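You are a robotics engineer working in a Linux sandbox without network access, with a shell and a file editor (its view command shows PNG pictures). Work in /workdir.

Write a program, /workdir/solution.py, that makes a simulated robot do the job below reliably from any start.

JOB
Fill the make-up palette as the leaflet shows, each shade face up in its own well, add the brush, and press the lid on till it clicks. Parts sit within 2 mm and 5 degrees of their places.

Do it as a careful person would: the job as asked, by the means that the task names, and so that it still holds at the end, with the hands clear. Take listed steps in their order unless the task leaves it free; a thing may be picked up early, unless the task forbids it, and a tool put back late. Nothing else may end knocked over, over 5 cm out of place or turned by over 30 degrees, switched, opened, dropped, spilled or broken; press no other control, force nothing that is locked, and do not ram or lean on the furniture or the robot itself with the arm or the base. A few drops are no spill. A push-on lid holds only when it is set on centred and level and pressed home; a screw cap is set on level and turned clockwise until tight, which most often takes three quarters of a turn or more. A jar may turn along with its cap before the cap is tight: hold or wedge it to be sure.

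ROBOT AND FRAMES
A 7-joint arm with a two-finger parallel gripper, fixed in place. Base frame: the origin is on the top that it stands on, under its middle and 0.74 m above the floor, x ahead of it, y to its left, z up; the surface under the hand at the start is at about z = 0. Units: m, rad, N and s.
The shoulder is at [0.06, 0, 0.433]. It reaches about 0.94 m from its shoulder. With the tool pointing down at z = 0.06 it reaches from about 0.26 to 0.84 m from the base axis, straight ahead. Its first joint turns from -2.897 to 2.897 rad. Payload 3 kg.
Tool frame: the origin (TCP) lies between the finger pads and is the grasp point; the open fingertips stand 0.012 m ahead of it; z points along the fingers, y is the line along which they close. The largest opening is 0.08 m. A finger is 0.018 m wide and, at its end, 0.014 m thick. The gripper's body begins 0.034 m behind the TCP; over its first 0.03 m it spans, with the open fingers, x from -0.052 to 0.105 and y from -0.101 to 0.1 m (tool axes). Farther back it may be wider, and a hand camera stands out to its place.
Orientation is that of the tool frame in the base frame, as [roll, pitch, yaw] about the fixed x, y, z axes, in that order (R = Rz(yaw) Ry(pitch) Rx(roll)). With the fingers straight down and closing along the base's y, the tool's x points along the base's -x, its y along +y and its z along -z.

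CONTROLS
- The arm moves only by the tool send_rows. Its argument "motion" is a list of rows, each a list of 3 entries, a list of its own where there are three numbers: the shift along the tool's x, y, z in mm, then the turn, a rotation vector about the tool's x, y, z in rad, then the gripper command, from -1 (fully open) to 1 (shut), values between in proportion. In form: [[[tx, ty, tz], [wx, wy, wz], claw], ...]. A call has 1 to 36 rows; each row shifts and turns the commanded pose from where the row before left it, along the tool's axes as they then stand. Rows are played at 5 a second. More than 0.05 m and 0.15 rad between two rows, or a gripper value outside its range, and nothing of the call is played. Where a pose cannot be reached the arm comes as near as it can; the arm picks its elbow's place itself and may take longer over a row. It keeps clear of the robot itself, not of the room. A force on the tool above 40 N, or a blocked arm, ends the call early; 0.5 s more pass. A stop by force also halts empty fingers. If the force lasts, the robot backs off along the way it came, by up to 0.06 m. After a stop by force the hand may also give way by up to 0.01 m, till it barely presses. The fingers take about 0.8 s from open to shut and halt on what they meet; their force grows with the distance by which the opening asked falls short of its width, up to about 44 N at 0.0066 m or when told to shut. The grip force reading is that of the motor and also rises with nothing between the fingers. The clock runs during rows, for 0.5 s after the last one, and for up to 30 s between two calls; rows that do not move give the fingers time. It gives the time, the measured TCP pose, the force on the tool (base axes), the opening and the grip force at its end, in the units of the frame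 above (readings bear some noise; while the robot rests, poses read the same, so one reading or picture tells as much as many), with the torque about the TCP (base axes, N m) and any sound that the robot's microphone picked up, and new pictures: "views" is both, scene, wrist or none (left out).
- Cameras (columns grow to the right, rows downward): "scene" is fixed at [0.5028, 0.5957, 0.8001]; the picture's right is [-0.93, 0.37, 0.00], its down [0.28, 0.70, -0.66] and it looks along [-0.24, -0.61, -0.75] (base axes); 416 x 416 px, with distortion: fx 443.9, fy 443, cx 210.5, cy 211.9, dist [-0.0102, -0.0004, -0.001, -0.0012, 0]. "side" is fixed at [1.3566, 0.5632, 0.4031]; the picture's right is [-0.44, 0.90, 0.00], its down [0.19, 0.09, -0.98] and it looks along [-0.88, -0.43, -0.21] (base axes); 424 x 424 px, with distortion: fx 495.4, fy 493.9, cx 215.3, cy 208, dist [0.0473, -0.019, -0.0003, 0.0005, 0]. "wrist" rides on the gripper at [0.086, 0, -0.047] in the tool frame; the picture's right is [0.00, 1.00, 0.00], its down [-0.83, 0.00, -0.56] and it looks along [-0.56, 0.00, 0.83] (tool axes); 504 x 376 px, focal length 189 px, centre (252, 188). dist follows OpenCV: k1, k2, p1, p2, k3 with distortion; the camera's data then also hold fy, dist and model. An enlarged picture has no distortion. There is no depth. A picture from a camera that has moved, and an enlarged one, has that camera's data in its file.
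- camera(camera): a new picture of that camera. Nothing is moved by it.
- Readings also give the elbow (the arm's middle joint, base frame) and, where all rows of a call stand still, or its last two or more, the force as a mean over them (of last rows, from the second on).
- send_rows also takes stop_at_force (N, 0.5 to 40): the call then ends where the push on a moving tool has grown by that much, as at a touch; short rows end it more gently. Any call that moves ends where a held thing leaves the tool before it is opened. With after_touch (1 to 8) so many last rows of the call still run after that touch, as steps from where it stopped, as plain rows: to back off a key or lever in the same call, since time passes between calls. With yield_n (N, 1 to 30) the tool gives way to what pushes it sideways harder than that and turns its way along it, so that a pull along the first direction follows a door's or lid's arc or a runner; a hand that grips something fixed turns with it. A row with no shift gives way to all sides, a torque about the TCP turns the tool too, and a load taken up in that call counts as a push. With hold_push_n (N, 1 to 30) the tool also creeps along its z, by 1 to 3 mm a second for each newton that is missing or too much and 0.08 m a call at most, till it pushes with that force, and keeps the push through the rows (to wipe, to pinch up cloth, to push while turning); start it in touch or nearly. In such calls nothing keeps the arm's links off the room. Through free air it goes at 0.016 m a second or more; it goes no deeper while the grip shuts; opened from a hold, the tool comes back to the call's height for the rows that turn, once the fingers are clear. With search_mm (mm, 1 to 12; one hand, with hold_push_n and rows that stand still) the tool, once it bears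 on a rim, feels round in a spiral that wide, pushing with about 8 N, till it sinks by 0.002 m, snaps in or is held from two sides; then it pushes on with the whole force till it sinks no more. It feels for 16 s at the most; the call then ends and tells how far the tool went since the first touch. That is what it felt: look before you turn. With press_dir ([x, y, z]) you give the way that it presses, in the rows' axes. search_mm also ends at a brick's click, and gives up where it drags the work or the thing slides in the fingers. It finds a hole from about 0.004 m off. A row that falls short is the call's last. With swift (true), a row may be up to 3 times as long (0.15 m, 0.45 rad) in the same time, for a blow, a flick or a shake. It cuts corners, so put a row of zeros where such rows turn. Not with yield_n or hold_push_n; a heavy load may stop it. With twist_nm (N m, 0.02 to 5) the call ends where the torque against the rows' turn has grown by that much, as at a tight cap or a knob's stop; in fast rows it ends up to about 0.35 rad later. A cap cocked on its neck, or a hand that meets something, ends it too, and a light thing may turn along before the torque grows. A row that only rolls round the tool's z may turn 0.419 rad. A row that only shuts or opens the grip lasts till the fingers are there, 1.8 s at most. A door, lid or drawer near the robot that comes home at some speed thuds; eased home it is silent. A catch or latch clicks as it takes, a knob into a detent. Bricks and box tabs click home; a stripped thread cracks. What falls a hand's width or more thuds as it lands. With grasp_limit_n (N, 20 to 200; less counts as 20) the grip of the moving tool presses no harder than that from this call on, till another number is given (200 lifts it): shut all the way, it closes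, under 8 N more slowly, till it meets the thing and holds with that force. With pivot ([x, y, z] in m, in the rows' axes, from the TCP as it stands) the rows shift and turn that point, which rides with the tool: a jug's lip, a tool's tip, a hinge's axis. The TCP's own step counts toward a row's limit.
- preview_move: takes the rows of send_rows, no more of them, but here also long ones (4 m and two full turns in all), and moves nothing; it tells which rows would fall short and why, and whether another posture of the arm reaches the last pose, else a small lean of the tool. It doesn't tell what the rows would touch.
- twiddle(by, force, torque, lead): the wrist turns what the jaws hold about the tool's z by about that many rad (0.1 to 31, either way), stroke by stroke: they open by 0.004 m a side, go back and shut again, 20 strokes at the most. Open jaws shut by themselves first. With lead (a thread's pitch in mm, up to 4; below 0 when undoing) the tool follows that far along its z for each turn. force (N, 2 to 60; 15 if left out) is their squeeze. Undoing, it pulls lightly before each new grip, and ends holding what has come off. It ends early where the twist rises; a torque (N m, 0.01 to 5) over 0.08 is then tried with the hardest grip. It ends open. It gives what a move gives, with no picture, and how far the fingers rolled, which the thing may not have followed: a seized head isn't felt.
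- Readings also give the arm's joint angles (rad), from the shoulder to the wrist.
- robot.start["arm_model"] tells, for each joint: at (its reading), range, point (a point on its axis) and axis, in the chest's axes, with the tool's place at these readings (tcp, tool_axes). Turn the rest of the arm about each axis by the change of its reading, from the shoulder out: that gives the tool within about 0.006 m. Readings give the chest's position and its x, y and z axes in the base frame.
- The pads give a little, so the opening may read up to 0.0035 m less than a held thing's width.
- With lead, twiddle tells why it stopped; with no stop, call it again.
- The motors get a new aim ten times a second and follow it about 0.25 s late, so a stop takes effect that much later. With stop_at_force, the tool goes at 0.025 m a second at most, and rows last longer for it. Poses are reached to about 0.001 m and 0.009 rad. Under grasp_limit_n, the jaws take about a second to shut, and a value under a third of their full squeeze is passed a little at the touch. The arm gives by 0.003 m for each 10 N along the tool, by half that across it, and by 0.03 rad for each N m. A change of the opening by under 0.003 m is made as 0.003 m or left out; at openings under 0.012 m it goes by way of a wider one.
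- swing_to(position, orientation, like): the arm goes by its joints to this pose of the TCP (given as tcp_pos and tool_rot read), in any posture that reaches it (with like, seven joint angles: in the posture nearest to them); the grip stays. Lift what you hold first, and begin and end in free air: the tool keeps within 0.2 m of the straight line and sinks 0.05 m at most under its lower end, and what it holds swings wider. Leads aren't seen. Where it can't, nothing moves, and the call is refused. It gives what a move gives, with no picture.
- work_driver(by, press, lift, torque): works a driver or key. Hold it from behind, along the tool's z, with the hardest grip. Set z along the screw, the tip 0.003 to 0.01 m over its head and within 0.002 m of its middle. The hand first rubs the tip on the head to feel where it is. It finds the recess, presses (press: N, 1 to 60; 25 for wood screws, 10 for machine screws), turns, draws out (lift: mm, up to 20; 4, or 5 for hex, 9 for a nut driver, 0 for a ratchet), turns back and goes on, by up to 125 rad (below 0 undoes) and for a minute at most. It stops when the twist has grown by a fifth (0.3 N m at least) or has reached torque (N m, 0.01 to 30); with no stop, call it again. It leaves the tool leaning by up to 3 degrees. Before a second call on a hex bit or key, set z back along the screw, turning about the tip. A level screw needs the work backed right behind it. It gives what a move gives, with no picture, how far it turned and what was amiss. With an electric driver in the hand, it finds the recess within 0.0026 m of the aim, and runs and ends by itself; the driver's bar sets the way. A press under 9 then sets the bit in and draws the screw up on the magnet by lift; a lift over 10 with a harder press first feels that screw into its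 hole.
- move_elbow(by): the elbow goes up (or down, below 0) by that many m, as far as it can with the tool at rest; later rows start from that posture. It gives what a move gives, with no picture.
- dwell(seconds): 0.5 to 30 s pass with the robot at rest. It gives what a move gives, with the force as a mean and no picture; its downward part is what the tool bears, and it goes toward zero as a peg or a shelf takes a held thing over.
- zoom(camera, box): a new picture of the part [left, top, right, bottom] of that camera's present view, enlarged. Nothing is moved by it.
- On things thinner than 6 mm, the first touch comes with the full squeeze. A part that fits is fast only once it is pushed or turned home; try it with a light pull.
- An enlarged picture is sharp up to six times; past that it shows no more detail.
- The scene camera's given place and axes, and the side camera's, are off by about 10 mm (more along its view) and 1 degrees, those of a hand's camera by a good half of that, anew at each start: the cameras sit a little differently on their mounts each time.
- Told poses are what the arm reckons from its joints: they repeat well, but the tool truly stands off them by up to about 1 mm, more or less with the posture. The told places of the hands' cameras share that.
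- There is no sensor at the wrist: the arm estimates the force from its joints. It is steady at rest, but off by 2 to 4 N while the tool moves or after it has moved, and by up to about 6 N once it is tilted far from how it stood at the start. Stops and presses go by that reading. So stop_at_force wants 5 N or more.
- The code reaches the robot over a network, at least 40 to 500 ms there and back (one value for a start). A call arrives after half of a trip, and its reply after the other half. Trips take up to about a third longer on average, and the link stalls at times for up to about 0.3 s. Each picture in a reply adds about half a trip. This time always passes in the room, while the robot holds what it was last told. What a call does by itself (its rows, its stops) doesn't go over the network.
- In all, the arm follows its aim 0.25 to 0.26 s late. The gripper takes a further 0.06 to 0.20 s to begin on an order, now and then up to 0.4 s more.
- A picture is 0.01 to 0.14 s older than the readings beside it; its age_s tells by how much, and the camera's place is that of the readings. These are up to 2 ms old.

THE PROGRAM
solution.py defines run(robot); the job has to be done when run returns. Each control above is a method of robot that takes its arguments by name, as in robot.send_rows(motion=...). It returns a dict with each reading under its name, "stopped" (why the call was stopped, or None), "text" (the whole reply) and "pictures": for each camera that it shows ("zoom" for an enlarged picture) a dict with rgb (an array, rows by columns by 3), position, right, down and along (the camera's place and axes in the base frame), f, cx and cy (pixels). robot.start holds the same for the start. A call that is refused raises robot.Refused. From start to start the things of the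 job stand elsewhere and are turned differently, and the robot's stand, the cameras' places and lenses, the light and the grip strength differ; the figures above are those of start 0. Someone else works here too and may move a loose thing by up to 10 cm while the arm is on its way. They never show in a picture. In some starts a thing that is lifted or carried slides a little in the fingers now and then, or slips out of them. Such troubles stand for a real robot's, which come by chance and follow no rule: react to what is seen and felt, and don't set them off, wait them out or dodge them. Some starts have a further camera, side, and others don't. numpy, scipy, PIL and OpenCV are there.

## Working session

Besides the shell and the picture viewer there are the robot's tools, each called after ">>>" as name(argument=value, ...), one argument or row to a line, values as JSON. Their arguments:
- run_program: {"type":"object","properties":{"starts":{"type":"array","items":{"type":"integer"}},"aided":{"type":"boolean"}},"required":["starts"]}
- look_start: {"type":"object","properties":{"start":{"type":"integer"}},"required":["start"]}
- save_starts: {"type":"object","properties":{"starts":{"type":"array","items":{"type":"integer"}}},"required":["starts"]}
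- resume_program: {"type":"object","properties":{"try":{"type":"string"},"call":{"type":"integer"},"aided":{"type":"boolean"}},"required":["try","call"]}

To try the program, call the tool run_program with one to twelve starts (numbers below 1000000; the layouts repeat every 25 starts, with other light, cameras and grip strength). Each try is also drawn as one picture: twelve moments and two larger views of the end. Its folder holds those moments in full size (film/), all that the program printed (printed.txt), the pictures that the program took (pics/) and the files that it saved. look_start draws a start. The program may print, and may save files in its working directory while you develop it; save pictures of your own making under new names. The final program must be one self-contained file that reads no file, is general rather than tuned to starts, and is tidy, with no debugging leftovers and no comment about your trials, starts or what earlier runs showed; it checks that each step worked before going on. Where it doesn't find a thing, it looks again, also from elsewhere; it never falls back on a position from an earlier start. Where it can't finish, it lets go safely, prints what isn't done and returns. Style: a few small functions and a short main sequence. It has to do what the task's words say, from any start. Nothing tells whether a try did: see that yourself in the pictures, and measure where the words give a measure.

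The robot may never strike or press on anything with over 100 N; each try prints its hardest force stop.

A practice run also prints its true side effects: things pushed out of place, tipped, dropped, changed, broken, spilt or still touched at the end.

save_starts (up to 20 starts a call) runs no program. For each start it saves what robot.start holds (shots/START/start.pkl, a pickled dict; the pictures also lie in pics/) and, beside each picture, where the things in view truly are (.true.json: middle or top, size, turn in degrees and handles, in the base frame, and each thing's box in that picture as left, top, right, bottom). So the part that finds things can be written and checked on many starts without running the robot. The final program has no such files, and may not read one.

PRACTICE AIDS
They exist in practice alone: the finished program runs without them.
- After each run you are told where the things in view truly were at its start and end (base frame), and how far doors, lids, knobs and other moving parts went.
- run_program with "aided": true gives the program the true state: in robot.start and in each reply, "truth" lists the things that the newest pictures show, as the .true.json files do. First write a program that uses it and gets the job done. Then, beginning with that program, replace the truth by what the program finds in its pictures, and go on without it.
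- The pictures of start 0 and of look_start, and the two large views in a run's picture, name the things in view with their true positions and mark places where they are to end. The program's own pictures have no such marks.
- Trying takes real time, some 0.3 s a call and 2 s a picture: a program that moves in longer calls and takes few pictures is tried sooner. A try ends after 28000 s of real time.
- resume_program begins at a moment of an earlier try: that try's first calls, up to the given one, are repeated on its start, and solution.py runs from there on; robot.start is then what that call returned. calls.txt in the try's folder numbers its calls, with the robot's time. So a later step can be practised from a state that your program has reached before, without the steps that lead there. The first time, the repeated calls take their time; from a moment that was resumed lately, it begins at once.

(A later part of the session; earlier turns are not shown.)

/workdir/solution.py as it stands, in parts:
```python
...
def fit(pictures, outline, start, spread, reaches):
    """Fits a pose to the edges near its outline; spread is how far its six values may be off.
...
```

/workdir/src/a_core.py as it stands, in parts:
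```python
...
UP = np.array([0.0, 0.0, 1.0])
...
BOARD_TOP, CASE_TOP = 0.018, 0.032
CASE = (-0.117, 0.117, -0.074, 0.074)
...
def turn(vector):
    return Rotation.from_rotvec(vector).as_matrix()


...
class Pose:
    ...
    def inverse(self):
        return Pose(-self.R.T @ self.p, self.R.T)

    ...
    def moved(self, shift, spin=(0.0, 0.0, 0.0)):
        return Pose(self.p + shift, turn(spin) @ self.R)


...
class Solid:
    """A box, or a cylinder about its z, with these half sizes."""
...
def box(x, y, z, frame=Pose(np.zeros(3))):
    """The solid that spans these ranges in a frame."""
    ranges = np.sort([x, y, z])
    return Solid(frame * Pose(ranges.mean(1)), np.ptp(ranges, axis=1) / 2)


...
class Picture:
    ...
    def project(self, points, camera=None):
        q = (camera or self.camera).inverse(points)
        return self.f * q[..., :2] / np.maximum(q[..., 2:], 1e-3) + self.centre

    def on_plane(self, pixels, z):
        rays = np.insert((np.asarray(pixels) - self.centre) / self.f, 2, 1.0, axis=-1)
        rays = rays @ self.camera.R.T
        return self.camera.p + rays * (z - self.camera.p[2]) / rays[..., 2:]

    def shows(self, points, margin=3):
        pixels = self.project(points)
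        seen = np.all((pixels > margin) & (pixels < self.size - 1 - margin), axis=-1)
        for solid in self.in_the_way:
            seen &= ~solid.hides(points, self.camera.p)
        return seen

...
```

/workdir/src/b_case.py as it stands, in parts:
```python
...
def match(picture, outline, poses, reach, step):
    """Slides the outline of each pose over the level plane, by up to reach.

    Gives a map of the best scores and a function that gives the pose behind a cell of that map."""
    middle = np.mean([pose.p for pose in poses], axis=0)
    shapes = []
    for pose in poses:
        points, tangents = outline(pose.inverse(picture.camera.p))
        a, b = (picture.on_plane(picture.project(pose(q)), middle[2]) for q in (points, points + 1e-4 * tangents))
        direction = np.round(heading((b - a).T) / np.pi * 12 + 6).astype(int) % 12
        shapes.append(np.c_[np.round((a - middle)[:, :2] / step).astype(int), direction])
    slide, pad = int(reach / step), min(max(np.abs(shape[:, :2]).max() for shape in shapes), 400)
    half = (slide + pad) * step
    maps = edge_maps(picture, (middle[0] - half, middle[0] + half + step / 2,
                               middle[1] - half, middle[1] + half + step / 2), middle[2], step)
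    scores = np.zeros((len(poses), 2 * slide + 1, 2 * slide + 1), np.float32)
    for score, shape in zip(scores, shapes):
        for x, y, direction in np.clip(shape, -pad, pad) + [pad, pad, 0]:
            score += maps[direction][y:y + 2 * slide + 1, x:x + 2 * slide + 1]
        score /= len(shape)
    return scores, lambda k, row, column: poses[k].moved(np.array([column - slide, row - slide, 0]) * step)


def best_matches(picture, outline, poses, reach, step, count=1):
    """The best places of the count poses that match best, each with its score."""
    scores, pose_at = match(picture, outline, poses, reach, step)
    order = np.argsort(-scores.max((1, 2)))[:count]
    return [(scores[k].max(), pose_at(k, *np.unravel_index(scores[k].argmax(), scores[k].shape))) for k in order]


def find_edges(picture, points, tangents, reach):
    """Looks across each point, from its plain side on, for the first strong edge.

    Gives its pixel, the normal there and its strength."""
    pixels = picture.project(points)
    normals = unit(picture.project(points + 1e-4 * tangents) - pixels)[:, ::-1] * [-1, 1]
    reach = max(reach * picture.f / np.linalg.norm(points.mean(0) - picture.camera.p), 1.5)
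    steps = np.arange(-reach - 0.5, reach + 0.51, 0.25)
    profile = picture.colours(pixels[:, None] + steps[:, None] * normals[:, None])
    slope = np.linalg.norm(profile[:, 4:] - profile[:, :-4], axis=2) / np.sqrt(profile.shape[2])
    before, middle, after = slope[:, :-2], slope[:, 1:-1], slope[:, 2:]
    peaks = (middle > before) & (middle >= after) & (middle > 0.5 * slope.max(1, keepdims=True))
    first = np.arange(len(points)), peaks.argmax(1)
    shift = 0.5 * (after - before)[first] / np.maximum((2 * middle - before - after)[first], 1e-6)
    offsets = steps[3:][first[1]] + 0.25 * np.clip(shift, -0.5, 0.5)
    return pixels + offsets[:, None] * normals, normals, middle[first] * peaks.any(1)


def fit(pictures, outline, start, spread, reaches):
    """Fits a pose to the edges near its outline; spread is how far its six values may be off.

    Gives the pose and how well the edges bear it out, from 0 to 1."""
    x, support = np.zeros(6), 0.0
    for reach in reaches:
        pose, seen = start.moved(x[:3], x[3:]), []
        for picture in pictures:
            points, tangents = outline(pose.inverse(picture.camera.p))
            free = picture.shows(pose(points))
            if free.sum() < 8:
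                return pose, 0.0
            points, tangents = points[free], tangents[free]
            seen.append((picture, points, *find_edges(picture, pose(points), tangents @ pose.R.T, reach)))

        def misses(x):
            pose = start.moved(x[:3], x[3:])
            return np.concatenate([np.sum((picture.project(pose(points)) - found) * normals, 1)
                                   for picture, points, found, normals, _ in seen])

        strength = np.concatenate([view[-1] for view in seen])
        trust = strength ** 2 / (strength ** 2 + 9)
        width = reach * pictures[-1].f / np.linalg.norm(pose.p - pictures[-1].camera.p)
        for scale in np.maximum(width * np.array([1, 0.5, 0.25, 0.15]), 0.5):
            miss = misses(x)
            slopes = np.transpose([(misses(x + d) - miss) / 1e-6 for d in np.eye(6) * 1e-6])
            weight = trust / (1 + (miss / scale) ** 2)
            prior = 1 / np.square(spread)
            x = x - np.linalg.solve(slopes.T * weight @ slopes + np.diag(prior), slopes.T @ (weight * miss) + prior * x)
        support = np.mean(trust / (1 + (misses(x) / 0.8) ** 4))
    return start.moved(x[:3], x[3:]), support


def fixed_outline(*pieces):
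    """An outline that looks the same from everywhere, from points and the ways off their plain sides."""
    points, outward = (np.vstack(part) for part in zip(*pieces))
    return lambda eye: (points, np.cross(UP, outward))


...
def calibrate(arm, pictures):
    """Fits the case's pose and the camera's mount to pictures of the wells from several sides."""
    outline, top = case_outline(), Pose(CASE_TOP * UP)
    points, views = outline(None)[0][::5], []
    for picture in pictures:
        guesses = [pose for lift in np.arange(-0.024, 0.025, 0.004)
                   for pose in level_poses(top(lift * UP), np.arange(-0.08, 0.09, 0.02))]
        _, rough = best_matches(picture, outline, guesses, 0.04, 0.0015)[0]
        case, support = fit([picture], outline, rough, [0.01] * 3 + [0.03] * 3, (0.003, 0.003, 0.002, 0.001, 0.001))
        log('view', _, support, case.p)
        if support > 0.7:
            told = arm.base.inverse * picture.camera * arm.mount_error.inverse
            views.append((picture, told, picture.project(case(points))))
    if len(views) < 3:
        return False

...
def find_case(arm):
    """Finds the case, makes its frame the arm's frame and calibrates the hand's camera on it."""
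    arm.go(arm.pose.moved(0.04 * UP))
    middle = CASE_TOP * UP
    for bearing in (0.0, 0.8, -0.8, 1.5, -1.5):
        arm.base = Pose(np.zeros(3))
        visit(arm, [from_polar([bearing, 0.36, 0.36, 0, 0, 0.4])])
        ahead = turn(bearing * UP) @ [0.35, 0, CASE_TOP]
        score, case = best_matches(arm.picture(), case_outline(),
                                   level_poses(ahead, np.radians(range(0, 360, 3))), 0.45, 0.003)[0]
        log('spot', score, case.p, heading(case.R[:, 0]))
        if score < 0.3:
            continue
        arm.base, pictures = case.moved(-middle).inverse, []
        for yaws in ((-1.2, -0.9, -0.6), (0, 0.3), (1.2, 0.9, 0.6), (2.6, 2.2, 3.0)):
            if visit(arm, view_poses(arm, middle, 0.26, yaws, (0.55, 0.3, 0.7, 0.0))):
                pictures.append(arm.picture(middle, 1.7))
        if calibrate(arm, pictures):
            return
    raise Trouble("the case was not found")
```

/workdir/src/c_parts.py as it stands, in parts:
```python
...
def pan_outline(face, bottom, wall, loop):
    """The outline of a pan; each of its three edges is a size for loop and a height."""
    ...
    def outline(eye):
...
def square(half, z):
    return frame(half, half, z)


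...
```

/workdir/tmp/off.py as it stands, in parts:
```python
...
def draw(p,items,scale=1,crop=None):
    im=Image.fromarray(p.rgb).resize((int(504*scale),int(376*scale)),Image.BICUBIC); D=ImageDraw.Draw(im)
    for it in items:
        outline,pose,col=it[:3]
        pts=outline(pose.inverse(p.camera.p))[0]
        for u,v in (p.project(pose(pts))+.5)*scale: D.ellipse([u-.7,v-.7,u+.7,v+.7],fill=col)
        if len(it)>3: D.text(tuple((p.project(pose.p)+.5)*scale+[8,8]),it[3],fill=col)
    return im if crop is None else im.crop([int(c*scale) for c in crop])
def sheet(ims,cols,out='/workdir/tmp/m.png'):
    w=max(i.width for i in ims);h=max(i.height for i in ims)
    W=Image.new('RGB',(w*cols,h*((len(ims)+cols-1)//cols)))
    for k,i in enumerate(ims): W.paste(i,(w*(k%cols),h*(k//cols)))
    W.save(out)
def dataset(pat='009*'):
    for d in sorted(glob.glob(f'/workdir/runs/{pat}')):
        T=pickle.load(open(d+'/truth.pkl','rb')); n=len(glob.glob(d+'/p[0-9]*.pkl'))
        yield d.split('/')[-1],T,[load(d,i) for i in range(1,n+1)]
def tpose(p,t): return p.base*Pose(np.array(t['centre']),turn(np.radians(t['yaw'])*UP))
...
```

```bash
cd /workdir && cat > tmp/t2.py <<'E'
exec(open('/workdir/tmp/off.py').read())
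from scipy.ndimage import maximum_filter
def bank(at,tilts,yaws):
    return [Pose(np.array(at,float),turn(y*UP)@turn([0,t,0])) for t in tilts for y in (yaws if 0<t<3 else [0])]
ims=[]
for name,T,P in dataset():
    case=box(CASE[:2],CASE[2:],(0,CASE_TOP))
    for p in P:
        if p.tag!='survey': continue
        t0=time.time()
        p.in_the_way=[box((-.2,.16),(-.155,.155),(.065,.1),p.base), box((-.125,.125),(-.08,.08),(0,.032)), box((-.5,.5),(.225,.6),(0,.03))]+[box((-.012,.012),(s*.036,s*.07),(-.04,.014),p.tool) for s in(-1,1)]
        at=p.r['at']; step=0.0015
        poses=bank([at[0],at[1],0.018],np.radians([0,50,90]),np.radians(range(0,360,30)))
        sc,pose_at=match(p,PAN,poses,0.3,step)
        best=sc.max(0); pk=np.argwhere((best==maximum_filter(best,19))&(best>0.2))
        pk=sorted(pk.tolist(),key=lambda rc:-best[rc[0],rc[1]])[:14]
        items=[];out=[]
        tp={k:p.project(tpose(p,t).p) for k,t in T.items() if 'eyeshadow pan' in k and p.shows(tpose(p,t).p[None],12)[0]}
        for r,c in pk:
            q=pose_at(sc[:,r,c].argmax(),r,c)
            f,sup=fit([p],PAN,q,[0.006]*3+[0.15]*3,(0.003,0.002))
            hit=[k for k,v in tp.items() if np.linalg.norm(v-p.project(q.p))<9]
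            for k in hit: tp.pop(k)
            out.append(f"{hit[0][:3].upper() if hit else '-'}{best[r,c]*100:.0f}/{sup*100:.0f}")
            items.append((PAN,q,'lime' if hit else 'red',f'{best[r,c]*100:.0f}'))
        print(name[-2:],' '.join(out),'MISSED' if tp else '',list(tp),round(time.time()-t0,1))
        if name[-2:] in('30','32','36','12'): ims.append(draw(p,items,1.1))
sheet(ims,3)
E
python3 tmp/t2.py
```

```text
12 -78/51 -74/60 -74/79 -73/80 -73/72 -72/54 -72/31 -72/65 -71/35 -70/38 -67/48 -67/13 -66/60 -66/22  [] 0.3
12 GOL83/62 BLU82/58 -80/11 -80/14 -79/11 -79/38 -77/33 -74/38 -73/61 -73/68 -72/40 -70/51 -70/81 -69/27  [] 0.3
12 BLA90/76 BRO84/51 ORA83/88 GOL80/91 TEA79/71 PIN78/78 PUR74/64 -70/21 -68/24 -67/27 -64/16 -63/12 -63/15 -59/14 MISSED ['white eyeshadow pan', 'blue eyeshadow pan'] 0.3
16 -77/39 -75/37 -75/28 -73/61 -73/60 -72/29 -72/20 -72/61 -71/61 -71/61 -71/49 -70/47 -70/38 -70/46  [] 0.3
16 BRO88/44 TEA86/57 GOL84/79 PUR81/42 -80/24 -80/19 -79/17 -78/28 -78/37 -75/48 -74/21 -73/40 -73/24 -73/20 MISSED ['pink eyeshadow pan'] 0.3
16 BLA91/94 WHI88/87 BLU86/70 BRO84/69 -84/17 ORA84/94 PUR80/90 TEA80/68 -76/22 -76/25 -76/20 -75/19 -75/22 PIN74/87  [] 0.3
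24 GOL85/81 -84/22 -84/15 -72/71 -71/68 -71/28 -71/51 -70/39 -68/12 -67/13 -67/38 -67/30 -67/38 -67/10  [] 0.3
24 TEA87/76 -85/21 -85/19 -85/16 -85/20 -85/18 -85/18 -85/18 -85/16 BRO84/61 GOL83/82 -82/44 -79/85 -75/22 MISSED ['purple eyeshadow pan'] 0.3
24 BLA90/74 BLU85/80 ORA83/82 BRO81/86 TEA77/56 PIN73/72 -72/25 -72/21 -72/26 -72/21 -71/27 -70/40 -70/18 PUR68/71 MISSED ['white eyeshadow pan'] 0.3
30 -79/26 -75/73 -75/65 -75/37 -75/77 -74/39 -73/30 -73/56 -72/69 -71/58 -71/39 -70/41 -70/50 -67/37  [] 0.3
30 BRO88/77 BLU85/68 GOL82/46 WHI81/42 -80/51 -80/44 -79/40 -76/19 -75/18 -74/13 -74/79 -73/78 -73/25 -72/65 MISSED ['black eyeshadow pan'] 0.3
30 BLA89/89 ORA81/78 TEA80/66 BLU79/44 GOL79/73 BRO77/70 PUR74/70 -65/17 -63/13 PIN61/68 -59/51 -56/13 -54/26 -53/13  [] 0.3
32 GOL85/90 -77/39 -76/18 -76/34 -76/20 -76/76 -75/68 -74/65 -73/64 -71/40 -70/42 -69/64 -68/38 -68/58  [] 0.3
32 -84/40 BLU84/88 -84/40 -84/36 TEA83/80 ORA83/45 -83/42 -81/42 -78/29 -78/30 -76/14 -74/43 GOL71/87 PUR71/34  [] 0.3
32 WHI91/99 PIN83/96 ORA80/90 -79/37 TEA75/85 -73/71 BRO73/66 -73/69 -73/38 -73/48 -72/29 BLA70/36 -70/35 -70/39 MISSED ['purple eyeshadow pan'] 0.3
34 -82/20 -79/21 -77/47 -75/35 -73/45 -70/34 -70/29 -70/53 -70/24 -69/60 -67/26 -67/20 -65/18 -64/32  [] 0.3
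34 TEA85/70 GOL83/84 -82/21 -79/19 -78/31 -75/27 -75/37 -75/27 -75/48 -75/31 -74/33 -74/26 -73/31 -73/55 MISSED ['white eyeshadow pan', 'pink eyeshadow pan', 'purple eyeshadow pan'] 0.3
34 BLA91/96 WHI91/75 BLU85/94 ORA84/89 GOL84/78 BRO83/72 PIN81/77 TEA80/92 -78/44 -77/22 -75/25 -75/28 -75/26 -75/37  [] 0.3
36 -76/17 -74/78 -74/78 -73/34 -73/78 -72/49 -70/40 -70/52 -69/37 -69/37 -68/12 -68/38 -68/62 -67/42  [] 0.3
36 BRO88/67 ORA83/86 GOL82/71 BLU80/39 -78/41 -77/38 -77/26 -76/32 -74/36 -74/29 -72/76 -72/54 -72/69 -71/11 MISSED ['teal eyeshadow pan'] 0.3
36 BLA90/79 GOL79/77 BRO79/56 BLU77/75 TEA74/49 PIN70/71 -60/16 -60/18 -59/16 -59/17 -58/17 -58/10 -55/26 -55/21 MISSED ['white eyeshadow pan', 'purple eyeshadow pan'] 0.3
42 -77/21 -76/26 -75/39 -74/38 -74/30 -73/20 -72/22 -72/37 -71/69 -70/35 -70/53 -69/64 -69/35 -67/63  [] 0.3
42 -84/45 -84/34 -83/32 BLU81/84 -80/43 -77/26 -76/23 PUR76/64 -75/63 -74/26 -72/22 -71/62 -71/21 -71/54 MISSED ['white eyeshadow pan', 'orange eyeshadow pan', 'pink eyeshadow pan', 'brown eyeshadow pan'] 0.3
42 BLA90/85 BRO85/94 PIN83/95 GOL83/84 -73/21 -73/43 -73/40 -73/36 -73/24 -72/22 -72/21 -72/24 -72/49 -71/20 MISSED ['white eyeshadow pan', 'orange eyeshadow pan', 'purple eyeshadow pan', 'teal eyeshadow pan'] 0.3
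44 -79/21 -74/30 -73/43 -71/55 -70/36 -70/49 -70/54 -70/64 -70/47 -70/52 -69/55 -68/47 -68/49 -67/39  [] 0.3
44 BLU85/46 -83/44 -83/38 -78/42 -75/29 -73/27 -73/51 -72/45 -72/22 -71/43 -71/33 -71/48 -70/27 -70/50 MISSED ['orange eyeshadow pan', 'purple eyeshadow pan', 'teal eyeshadow pan', 'black eyeshadow pan'] 0.3
44 WHI91/99 BLA91/94 ORA87/73 PIN84/94 TEA84/67 GOL83/83 BLU83/93 -79/88 -79/89 PUR79/86 -73/57 -73/48 -73/47 -73/49 MISSED ['brown eyeshadow pan'] 0.3
46 PUR85/65 -73/40 -72/59 -72/44 -71/27 -70/65 -70/40 -67/25 -67/28 -66/64 -65/7 -65/5 -65/7 -64/39  [] 0.3
46 BLU87/84 -79/28 -78/86 -78/79 ORA78/68 -77/62 PUR76/90 -74/28 -73/34 -72/25 -72/58 -72/21 -71/16 -71/16 MISSED ['teal eyeshadow pan'] 0.3
46 BLA90/78 BRO85/92 BLU83/81 GOL77/65 PIN74/63 -72/17 -70/31 WHI69/52 -63/17 -62/18 -62/19 -61/18 -59/34 -57/45 MISSED ['teal eyeshadow pan'] 0.3
```

View /workdir/tmp/m.png

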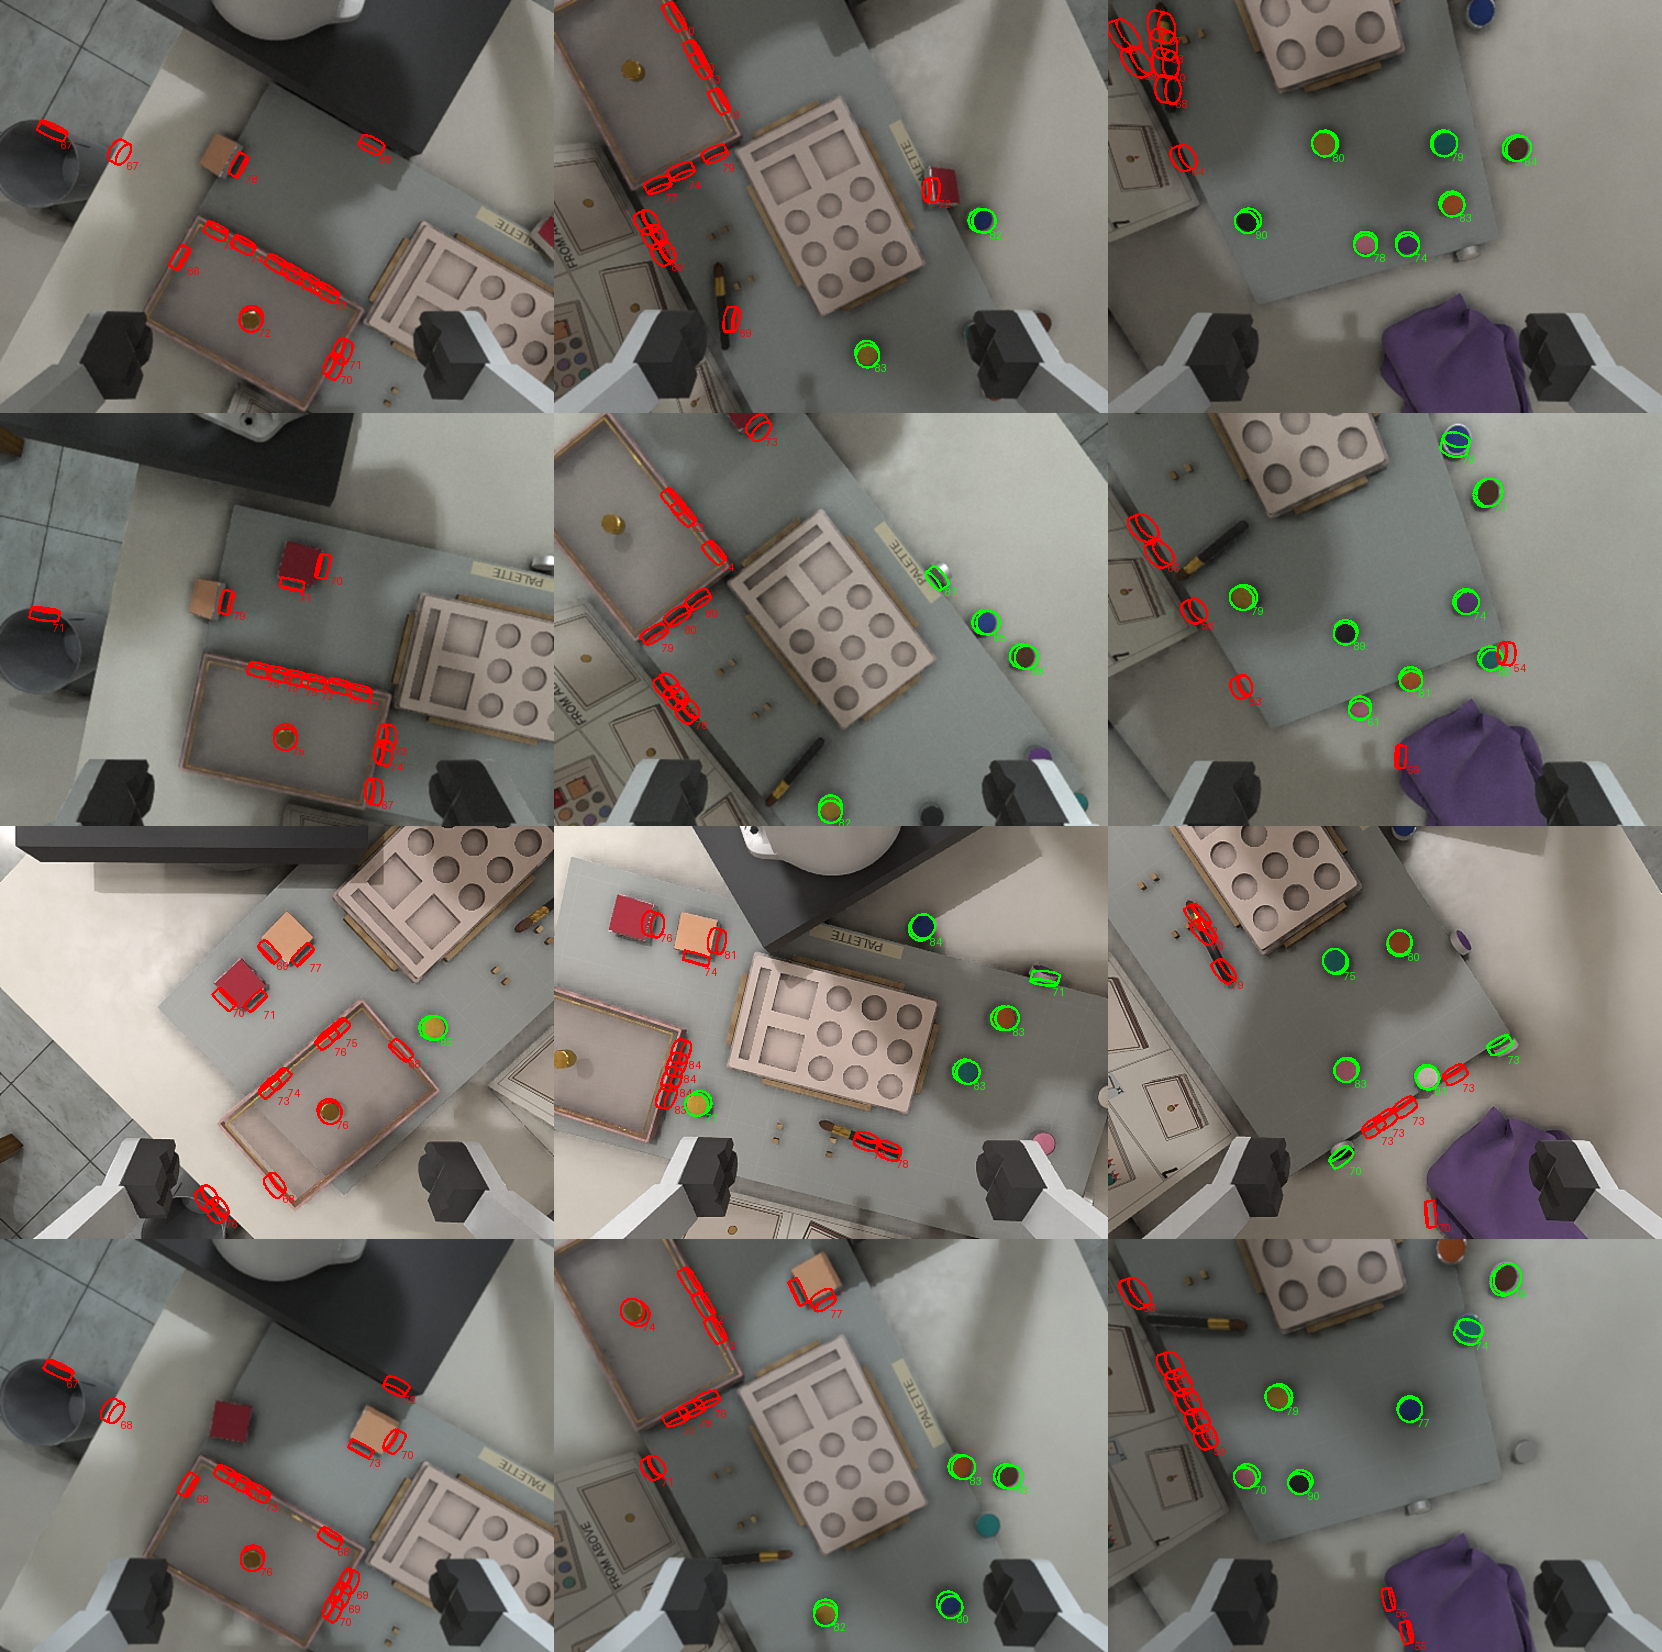

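```bash
cd /workdir && python3 - <<'E'
s=open('src/b_case.py').read()
old=s[s.index("    scores = np.zeros((len(poses)"):s.index("    return scores, lambda")]
new='''    scores = np.ones((len(poses), 2 * slide + 1, 2 * slide + 1), np.float32)
    for score, shape in zip(scores, shapes):
        shape = np.clip(shape, -pad, pad) + [pad, pad, 0]
        sector = (shape[:, 2] - np.bincount(shape[:, 2]).argmax() + 1) % 12 // 3
        groups = [shape[sector == k] for k in range(4) if np.sum(sector == k) > 3]
        for group in groups:
            score *= sum(maps[k][y:y + 2 * slide + 1, x:x + 2 * slide + 1] for x, y, k in group) / len(group)
        score **= 1 / len(groups)
'''
s=s.replace(old,new)
open('src/b_case.py','w').write(s)
s=open('tmp/t2.py').read()
s=s.replace("        at=p.r['at']","""        for k,t in T.items():
            if any(w in k for w in ('lid','brush','blusher')): p.in_the_way.append(Solid(tpose(p,t),np.array(t['size'])/2+[.004,.004,0]))
        p.in_the_way+=[box((.43,1),(-1,1),(0,.02)),box((-1,-.43),(-1,1),(0,.02)),box((-1,1),(-1,-.22),(0,.02))]
        at=p.r['at']""").replace('(.225,.6)','(.21,.6)')
open('tmp/t2.py','w').write(s)
E
python3 tmp/t2.py
```

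```text
12 -57/57 -56/44 -46/34 -43/26 -39/25 -38/29 -37/21 -36/29 -36/24 -36/24 -35/34 -33/23 -33/30 -32/33  [] 0.5
12 GOL83/62 BLU82/58 -54/48 -50/30 -50/45 -49/19 -46/17 -42/24 -38/36 -38/17 -34/44 -33/31 -33/28 -30/28  [] 0.5
12 BLA90/76 BRO83/51 ORA82/88 GOL80/91 TEA79/71 PIN78/78 PUR73/64 BLU58/32 WHI46/55 -39/37 -37/25 -35/19 -31/17 -29/23  [] 0.5
16 -60/62 -60/52 -44/33 -41/66 -39/27 -35/20 -31/32 -31/39 -30/36 -29/9 -29/33 -27/20 -27/33 -23/24  [] 0.4
16 BRO88/44 TEA86/57 GOL84/79 PUR81/42 -55/62 -54/51 -52/60 PIN50/67 -49/67 -45/29 -40/33 -38/35 -36/24 -35/31  [] 0.4
16 BLA91/94 WHI88/87 BLU86/70 BRO85/69 ORA83/94 PUR80/90 TEA76/68 PIN74/87 -58/36 -56/38 -55/20 -38/31 -38/28 -37/31  [] 0.4
24 GOL85/81 -59/63 -58/55 -49/32 -45/29 -44/28 -44/33 -40/25 -36/20 -35/26 -32/28 -32/26 -31/17 -31/28  [] 0.4
24 TEA87/76 BRO84/61 GOL83/82 PUR73/56 -57/61 -54/62 -53/50 -51/24 -50/32 -49/39 -45/36 -45/43 -44/26 -43/25  [] 0.4
24 BLA90/74 BLU85/80 ORA83/82 BRO80/86 TEA77/56 PUR67/71 PIN59/78 WHI40/55 -39/24 -33/41 -30/27 -29/24 -29/20 -27/12  [] 0.5
30 -60/55 -57/54 -51/38 -38/25 -38/27 -37/28 -36/18 -35/27 -31/26 -30/38 -29/18 -29/28 -28/28 -27/26  [] 0.4
30 BRO88/77 BLU85/68 GOL82/46 BLA67/87 WHI62/48 -57/56 -50/60 -49/42 -42/32 -42/32 -40/36 -38/26 -35/30 -34/31  [] 0.4
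30 BLA89/89 ORA81/78 TEA79/64 BLU79/44 GOL78/73 BRO76/61 PUR73/70 PIN62/68 -34/31 -32/25 -29/20 -25/14 -22/20 -22/10  [] 0.5
32 GOL85/90 -46/35 -32/40 -31/30 -29/13 -27/30 -24/49 -23/29 -22/23 -21/24 -20/38 -20/26 -20/15  [] 0.5
32 TEA84/80 ORA83/45 BLU83/88 GOL71/69 PUR67/46 -63/54 -56/54 -52/37 -50/34 -50/36 -48/33 -46/33 -45/58 -41/38  [] 0.4
32 WHI91/99 PIN83/96 ORA80/90 TEA76/85 BRO67/88 BLA65/91 PUR58/79 -51/46 -48/35 -47/40 -46/29 -45/37 -44/31 -43/35  [] 0.4
34 -42/25 -35/29 -31/14 -30/21 -30/14 -29/23 -28/45 -27/34 -25/19 -24/19 -23/23 -23/32 -22/17 -21/47  [] 0.4
34 TEA85/70 GOL83/84 -69/32 PUR66/77 -58/53 -58/29 -58/60 -56/42 -54/37 PIN54/62 -52/57 -50/20 -49/48 -48/19 MISSED ['white eyeshadow pan'] 0.4
34 WHI91/75 BLA91/96 BLU85/94 ORA84/89 GOL84/78 BRO83/72 PIN81/77 TEA80/92 -62/33 -58/28 -43/30 -43/38 -43/33 -41/36  [] 0.4
36 -53/44 -50/24 -49/54 -46/25 -40/19 -38/23 -37/24 -34/42 -34/23 -34/21 -33/16 -32/41 -32/30 -31/26  [] 0.4
36 BRO88/67 ORA83/86 GOL82/71 BLU80/39 TEA69/74 -54/53 -52/50 -52/51 -50/46 -43/30 -43/19 -42/37 -39/14 -39/39  [] 0.4
36 BLA90/79 GOL79/77 BRO79/56 BLU76/75 TEA73/48 PIN68/48 PUR50/53 WHI49/53 -49/43 -39/42 -37/20 -35/32 -33/21 -30/16  [] 0.4
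42 -30/19 -29/15 -29/23 -28/28 -26/19 -26/16 -25/9 -25/59 -24/9 -23/16 -23/42 -22/22 -22/37 -21/12  [] 0.4
42 BLU81/84 PUR74/64 WHI57/55 -57/53 -56/52 -55/41 -49/33 ORA49/34 -47/31 -45/28 -39/29 BRO39/33 -35/24 -35/35 MISSED ['pink eyeshadow pan'] 0.4
42 BLA90/85 BRO85/94 PIN83/95 GOL83/84 ORA69/40 WHI66/50 PUR65/64 -56/23 -56/45 -47/35 -46/29 -45/27 -43/45 -41/32 MISSED ['teal eyeshadow pan'] 0.4
44 -42/33 -37/69 -35/33 -33/35 -32/28 -30/23 -29/42 -29/29 -28/24 -27/17 -26/25 -25/28 -24/19 -24/10  [] 0.4
44 BLU85/46 BLA61/39 PUR60/33 -55/76 TEA53/34 -49/20 -47/59 -46/38 -42/39 -41/23 -37/32 -37/27 -34/26 -32/62 MISSED ['orange eyeshadow pan'] 0.5
44 WHI91/99 BLA91/94 ORA87/73 TEA84/67 PIN84/94 BLU83/93 GOL83/83 PUR80/86 -55/23 BRO53/69 -51/32 -38/27 -37/21 -33/22  [] 0.4
46 PUR85/65 -57/47 -41/30 -38/24 -35/29 -34/23 -33/19 -32/19 -32/15 -31/17 -27/19 -26/15 -26/14 -25/9  [] 0.4
46 BLU87/82 ORA78/68 PUR75/88 TEA52/40 -50/62 -46/51 -45/57 -45/27 -44/33 -42/48 -38/28 -38/22 -37/28 -35/20  [] 0.4
46 BLA89/78 BRO85/92 BLU83/81 PIN74/63 WHI69/52 TEA54/78 GOL52/60 -40/31 -34/35 -34/19 -29/18 -27/15 -25/12 -25/12  [] 0.5
```

```bash
cd /workdir && python3 - <<'E'
s=open('src/b_case.py').read()
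old=s[s.index("def best_matches"):s.index("def find_edges")]
new='''def best_matches(pictures, outline, poses, reach, step, count=1):
    """The count poses that match best, each slid to its best place in the first picture, with scores."""
    scores, pose_at = match(pictures[0], outline, poses, reach, step)
    poses = [pose_at(k, *np.unravel_index(score.argmax(), score.shape)) for k, score in enumerate(scores)]
    scores = np.mean([scores.max((1, 2))] + [match(picture, outline, poses, 3 * step, step)[0].max((1, 2))
                                             for picture in pictures[1:]], axis=0)
    return [(scores[k], poses[k]) for k in np.argsort(-scores)[:count]]


'''
s=s.replace(old,new).replace("best_matches(picture, outline, guesses","best_matches([picture], outline, guesses").replace("best_matches(arm.picture(), ","best_matches([arm.picture()], ")
open('src/b_case.py','w').write(s)
E
cat > tmp/t3.py <<'E'
exec(open('/workdir/tmp/off.py').read())
rng=np.random.default_rng(0)
def bank(p,at):
    out=[]
    for tilt in np.radians([0,40,52,64,78,90,180]):
        for yaw in (np.radians(range(0,360,15)) if 0<tilt<3 else [0]):
            lift=0.015*np.sin(tilt)+0.006*abs(np.cos(tilt))
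            for z in (0,0.018):
                out.append(Pose(p.on_plane(p.project(at),z+lift),turn(yaw*UP)@turn([0,tilt,0])))
    return out
ims=[];keep=[]
for name,T,P in dataset():
    for tag in T:
        ps=[p for p in P if p.tag==tag]
        if len(ps)<2 or 'eyeshadow pan' not in tag: continue
        t=tpose(ps[0],T[tag]); t0=time.time()
        at=t.p+rng.normal(size=3)*[.006,.006,0]
        c=best_matches(ps,PAN,bank(ps[0],at),0.03,0.001,6)
        fits=[fit(ps,PAN,q,[0.004]*3+[0.15]*3,(0.003,0.002,0.001,0.0007)) for s,q in c]
        pose,sup=max(fits,key=lambda f:f[1])
        fl,sup2=fit(ps,PAN,Pose(pose.p,pose.R@turn([np.pi,0,0])),[0.004]*3+[0.15]*3,(0.0015,0.001,0.0007))
        print(name[-2:],tag[:6],T[tag]['tilt'],'| tilt %.0f'%np.degrees(pose.tilt),((pose.p-t.p)*1e3).round(1),'sup %.2f flipped %.2f'%(sup,sup2),[(round(float(s),2),int(np.degrees(q.tilt)),round(float(f[1]),2)) for (s,q),f in zip(c,fits)][:4],round(time.time()-t0,1))
        for p in ps: ims.append(draw(p,[(PAN,pose,'red')],1,(152,88,352,288)))
sheet(ims,8)
E
python3 tmp/t3.py
```

```text
12 white  48 | tilt 48 [ 0.2 -1.4 -1.8] sup 0.41 flipped 0.28 [(0.51, 51, 0.4), (0.47, 39, 0.41), (0.43, 39, 0.18), (0.43, 51, 0.4)] 0.3
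16 white  0 | tilt 1 [ 1.2 -0.2  0.1] sup 0.48 flipped 0.33 [(0.73, 180, 0.32), (0.73, 0, 0.48), (0.52, 39, 0.28), (0.51, 39, 0.23)] 0.3
24 white  86 | tilt 95 [-0.6  0.8 -0.5] sup 0.48 flipped 0.37 [(0.51, 89, 0.37), (0.48, 78, 0.36), (0.47, 89, 0.38), (0.4, 64, 0.21)] 0.3
30 white  90 | tilt 89 [-0.7 -0.7  1.3] sup 0.43 flipped 0.38 [(0.69, 89, 0.39), (0.6, 78, 0.39), (0.59, 89, 0.43), (0.54, 89, 0.23)] 0.3
32 white  0 | tilt 2 [-1.4  0.1 -1.8] sup 0.51 flipped 0.40 [(0.69, 0, 0.51), (0.68, 180, 0.38), (0.53, 39, 0.17), (0.51, 39, 0.21)] 0.3
32 purple 56 | tilt 56 [0.3 1.8 0.6] sup 0.64 flipped 0.43 [(0.65, 51, 0.47), (0.49, 39, 0.64), (0.49, 51, 0.46), (0.48, 64, 0.48)] 0.3
32 brown  90 | tilt 90 [-0.1  0.1  0.5] sup 0.47 flipped 0.32 [(0.63, 89, 0.47), (0.6, 78, 0.24), (0.54, 89, 0.29), (0.49, 89, 0.3)] 0.3
32 black  49 | tilt 49 [0.8 0.4 0.5] sup 0.77 flipped 0.41 [(0.76, 51, 0.76), (0.67, 39, 0.76), (0.64, 64, 0.24), (0.54, 39, 0.76)] 0.3
34 white  177 | tilt 1 [-0.6  0.7  0.5] sup 0.39 flipped 0.39 [(0.68, 0, 0.39), (0.67, 180, 0.39), (0.46, 39, 0.21), (0.45, 39, 0.31)] 0.3
34 purple 177 | tilt 3 [-0.5  0.5  1.2] sup 0.52 flipped 0.38 [(0.64, 180, 0.43), (0.64, 0, 0.52), (0.48, 39, 0.31), (0.46, 39, 0.3)] 0.3
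36 white  49 | tilt 48 [0.1 2.2 0.6] sup 0.54 flipped 0.33 [(0.56, 51, 0.46), (0.52, 39, 0.54), (0.47, 39, 0.49), (0.43, 39, 0.53)] 0.3
36 purple 177 | tilt 174 [-0.4  2.3  2.4] sup 0.39 flipped 0.38 [(0.6, 0, 0.38), (0.57, 180, 0.39), (0.51, 39, 0.25), (0.46, 39, 0.21)] 0.4
42 white  49 | tilt 49 [-0.4  0.9 -0.8] sup 0.45 flipped 0.33 [(0.55, 51, 0.45), (0.54, 39, 0.44), (0.49, 51, 0.4), (0.49, 39, 0.2)] 0.4
42 orange 55 | tilt 55 [-0.7  1.8 -0.3] sup 0.72 flipped 0.47 [(0.71, 51, 0.69), (0.58, 51, 0.7), (0.56, 39, 0.7), (0.52, 64, 0.72)] 0.3
42 teal e 177 | tilt 5 [-0.7  0.3  0.1] sup 0.37 flipped 0.33 [(0.53, 0, 0.37), (0.51, 180, 0.3), (0.41, 39, 0.19), (0.4, 39, 0.22)] 0.3
44 white  0 | tilt 0 [-1.3  0.2 -1. ] sup 0.38 flipped 0.40 [(0.75, 0, 0.38), (0.74, 180, 0.37), (0.64, 39, 0.28), (0.62, 39, 0.27)] 0.3
44 brown  177 | tilt 176 [-0.8 -0.6  1.7] sup 0.41 flipped 0.33 [(0.52, 180, 0.41), (0.51, 0, 0.34), (0.44, 39, 0.27), (0.38, 39, 0.23)] 0.3
46 white  0 | tilt 1 [-1.   0.3 -1.2] sup 0.43 flipped 0.34 [(0.71, 0, 0.43), (0.64, 180, 0.34), (0.53, 39, 0.22), (0.5, 39, 0.22)] 0.3
46 orange 177 | tilt 5 [-0.6  0.   0.8] sup 0.48 flipped 0.19 [(0.58, 180, 0.36), (0.58, 0, 0.48), (0.47, 39, 0.26), (0.44, 39, 0.23)] 0.3
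46 teal e 46 | tilt 46 [-0.1  1.   0.4] sup 0.71 flipped 0.42 [(0.75, 39, 0.7), (0.66, 51, 0.71), (0.64, 39, 0.71), (0.6, 51, 0.7)] 0.3
```

View /workdir/tmp/m.png

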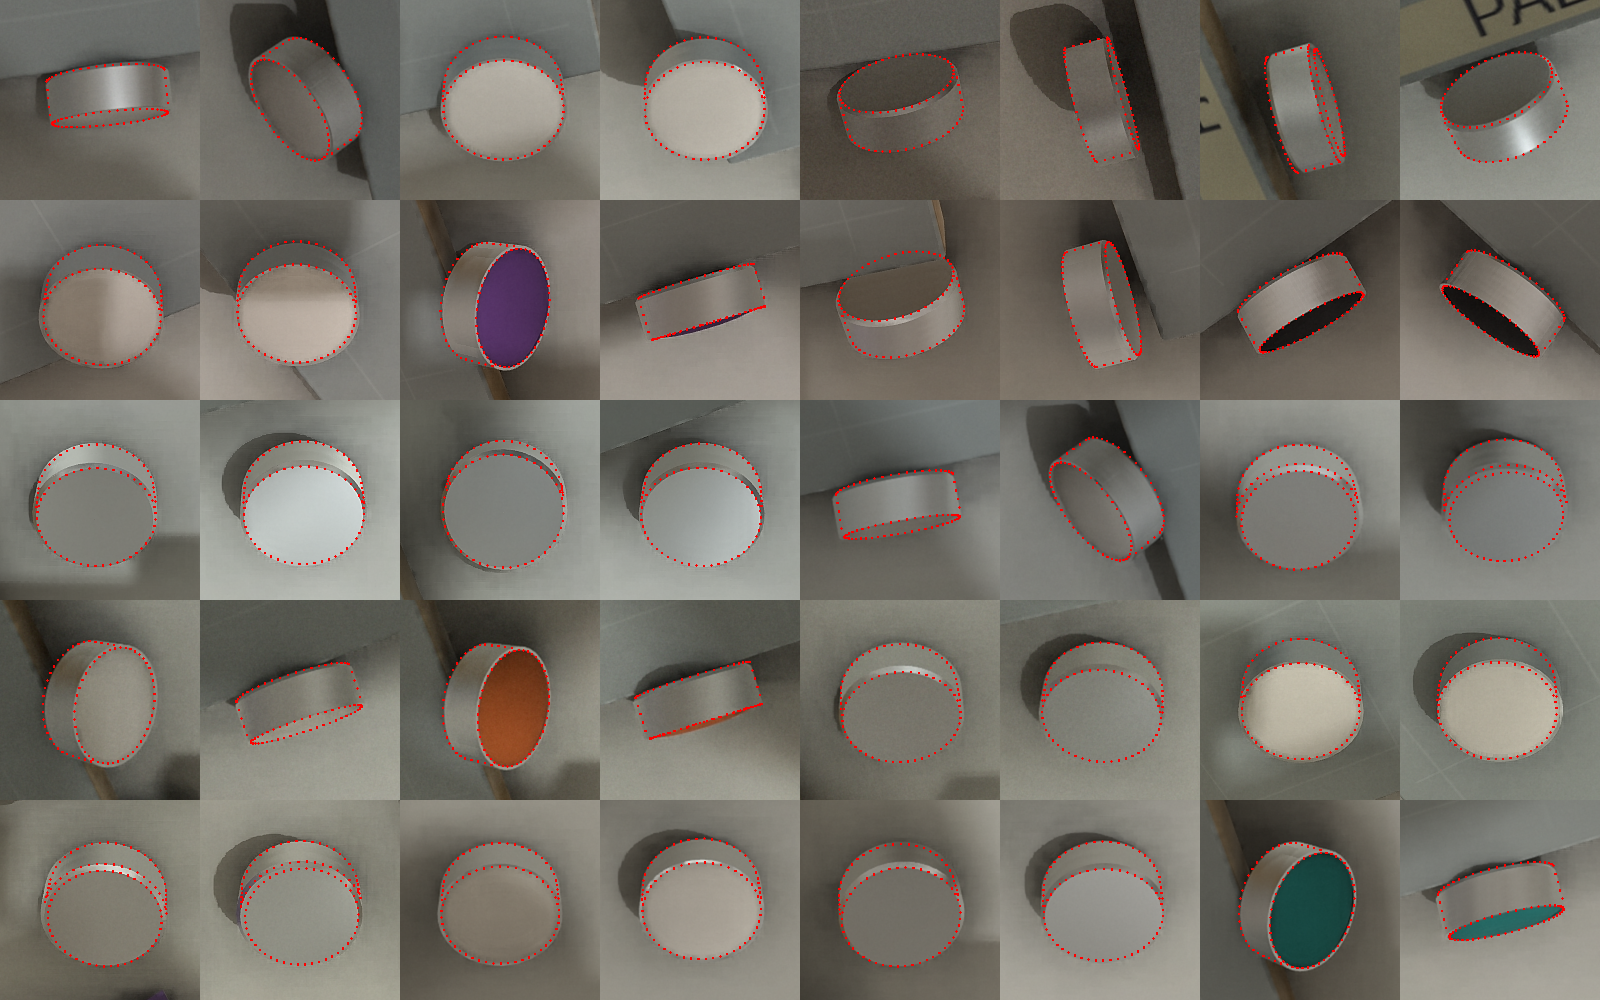

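```bash
cd /workdir && python3 - <<'E'
s=open('src/b_case.py').read()
old=s[s.index("def fit("):s.index("def fixed_outline")]
new='''def fit(pictures, outline, start, spread, reaches):
    """Fits a pose to the edges near its outline; spread is how far its six values may be off.

    Each camera but the last may shift a little. Gives the pose and how well the edges bear it
    out, from 0 to 1."""
    spread = np.r_[spread, [0.0002] * 3 * (len(pictures) - 1)]
    x, prior, support = 0 * spread, 1 / np.square(spread), 0.0

    def poses(x):
        return [start.moved(x[:3] + shift, x[3:6]) for shift in (*x[6:].reshape(-1, 3), 0)]

    def misses(x):
        return np.concatenate([np.sum((picture.project(pose(points)) - found) * normals, 1)
                               for pose, (picture, points, found, normals, _) in zip(poses(x), seen)])

    for reach in reaches:
        seen = []
        for picture, pose in zip(pictures, poses(x)):
            points, tangents = outline(pose.inverse(picture.camera.p))
            free = picture.shows(pose(points))
            if free.sum() < 8:
                return pose, 0.0
            points, tangents = points[free], tangents[free]
            seen.append((picture, points, *find_edges(picture, pose(points), tangents @ pose.R.T, reach)))
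        strength = np.concatenate([view[-1] for view in seen])
        trust = strength ** 2 / (strength ** 2 + 9)
        width = reach * picture.f / np.linalg.norm(pose.p - picture.camera.p)
        for scale in np.maximum(width * np.array([1, 0.5, 0.25, 0.15]), 0.5):
            miss = misses(x)
            slopes = np.transpose([(misses(x + d) - miss) / 1e-6 for d in np.eye(len(x)) * 1e-6])
            weight = trust / (1 + (miss / scale) ** 2)
            x = x - np.linalg.solve(slopes.T * weight @ slopes + np.diag(prior), slopes.T @ (weight * miss) + prior * x)
        support = np.mean(trust / (1 + (misses(x) / 0.8) ** 4))
    return poses(x)[-1], support


'''
open('src/b_case.py','w').write(s.replace(old,new))
E
cat > tmp/t4.py <<'E'
exec(open('/workdir/tmp/off.py').read())
D=[]
for name,T,P in dataset():
    for tag in T:
        ps=[p for p in P if p.tag==tag]
        if len(ps)==2 and 'eyeshadow pan' in tag and T[tag]['tilt']>170: D.append((ps,tpose(ps[0],T[tag])))
for rb in (0.0142,0.0144,0.0146):
  for ch in (0.0012,0.0016,0.002,0.0024):
   o=[]
   for h in (0.006,0.0055):
    O=pan_outline((0.0146,h),(rb,-0.006),(0.015,-0.006+ch),ring)
    s=[fit(ps,O,Pose(t.p+[0,0,.0012],turn([np.pi,0,0])),[0.004]*3+[0.15]*3,(0.002,0.001,0.0007,0.0005)) for ps,t in D]
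    o.append((round(np.mean([v[1] for v in s]),3),np.round(np.mean([v[0].p[2] for v in s])*1e3,1)))
   print(rb,ch,o)
E
python3 tmp/t4.py
```

```text
0.0142 0.0012 [(np.float64(0.474), np.float64(6.2)), (np.float64(0.242), np.float64(6.2))]
0.0142 0.0016 [(np.float64(0.388), np.float64(6.3)), (np.float64(0.406), np.float64(6.2))]
0.0142 0.002 [(np.float64(0.443), np.float64(6.4)), (np.float64(0.339), np.float64(6.3))]
0.0142 0.0024 [(np.float64(0.418), np.float64(6.6)), (np.float64(0.38), np.float64(6.5))]
0.0144 0.0012 [(np.float64(0.511), np.float64(6.2)), (np.float64(0.495), np.float64(6.2))]
0.0144 0.0016 [(np.float64(0.579), np.float64(6.2)), (np.float64(0.569), np.float64(6.2))]
0.0144 0.002 [(np.float64(0.605), np.float64(6.2)), (np.float64(0.593), np.float64(6.3))]
0.0144 0.0024 [(np.float64(0.583), np.float64(6.3)), (np.float64(0.563), np.float64(6.3))]
0.0146 0.0012 [(np.float64(0.464), np.float64(6.1)), (np.float64(0.458), np.float64(6.1))]
0.0146 0.0016 [(np.float64(0.491), np.float64(6.1)), (np.float64(0.492), np.float64(6.1))]
0.0146 0.002 [(np.float64(0.55), np.float64(6.2)), (np.float64(0.553), np.float64(6.2))]
0.0146 0.0024 [(np.float64(0.568), np.float64(6.3)), (np.float64(0.557), np.float64(6.3))]
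```

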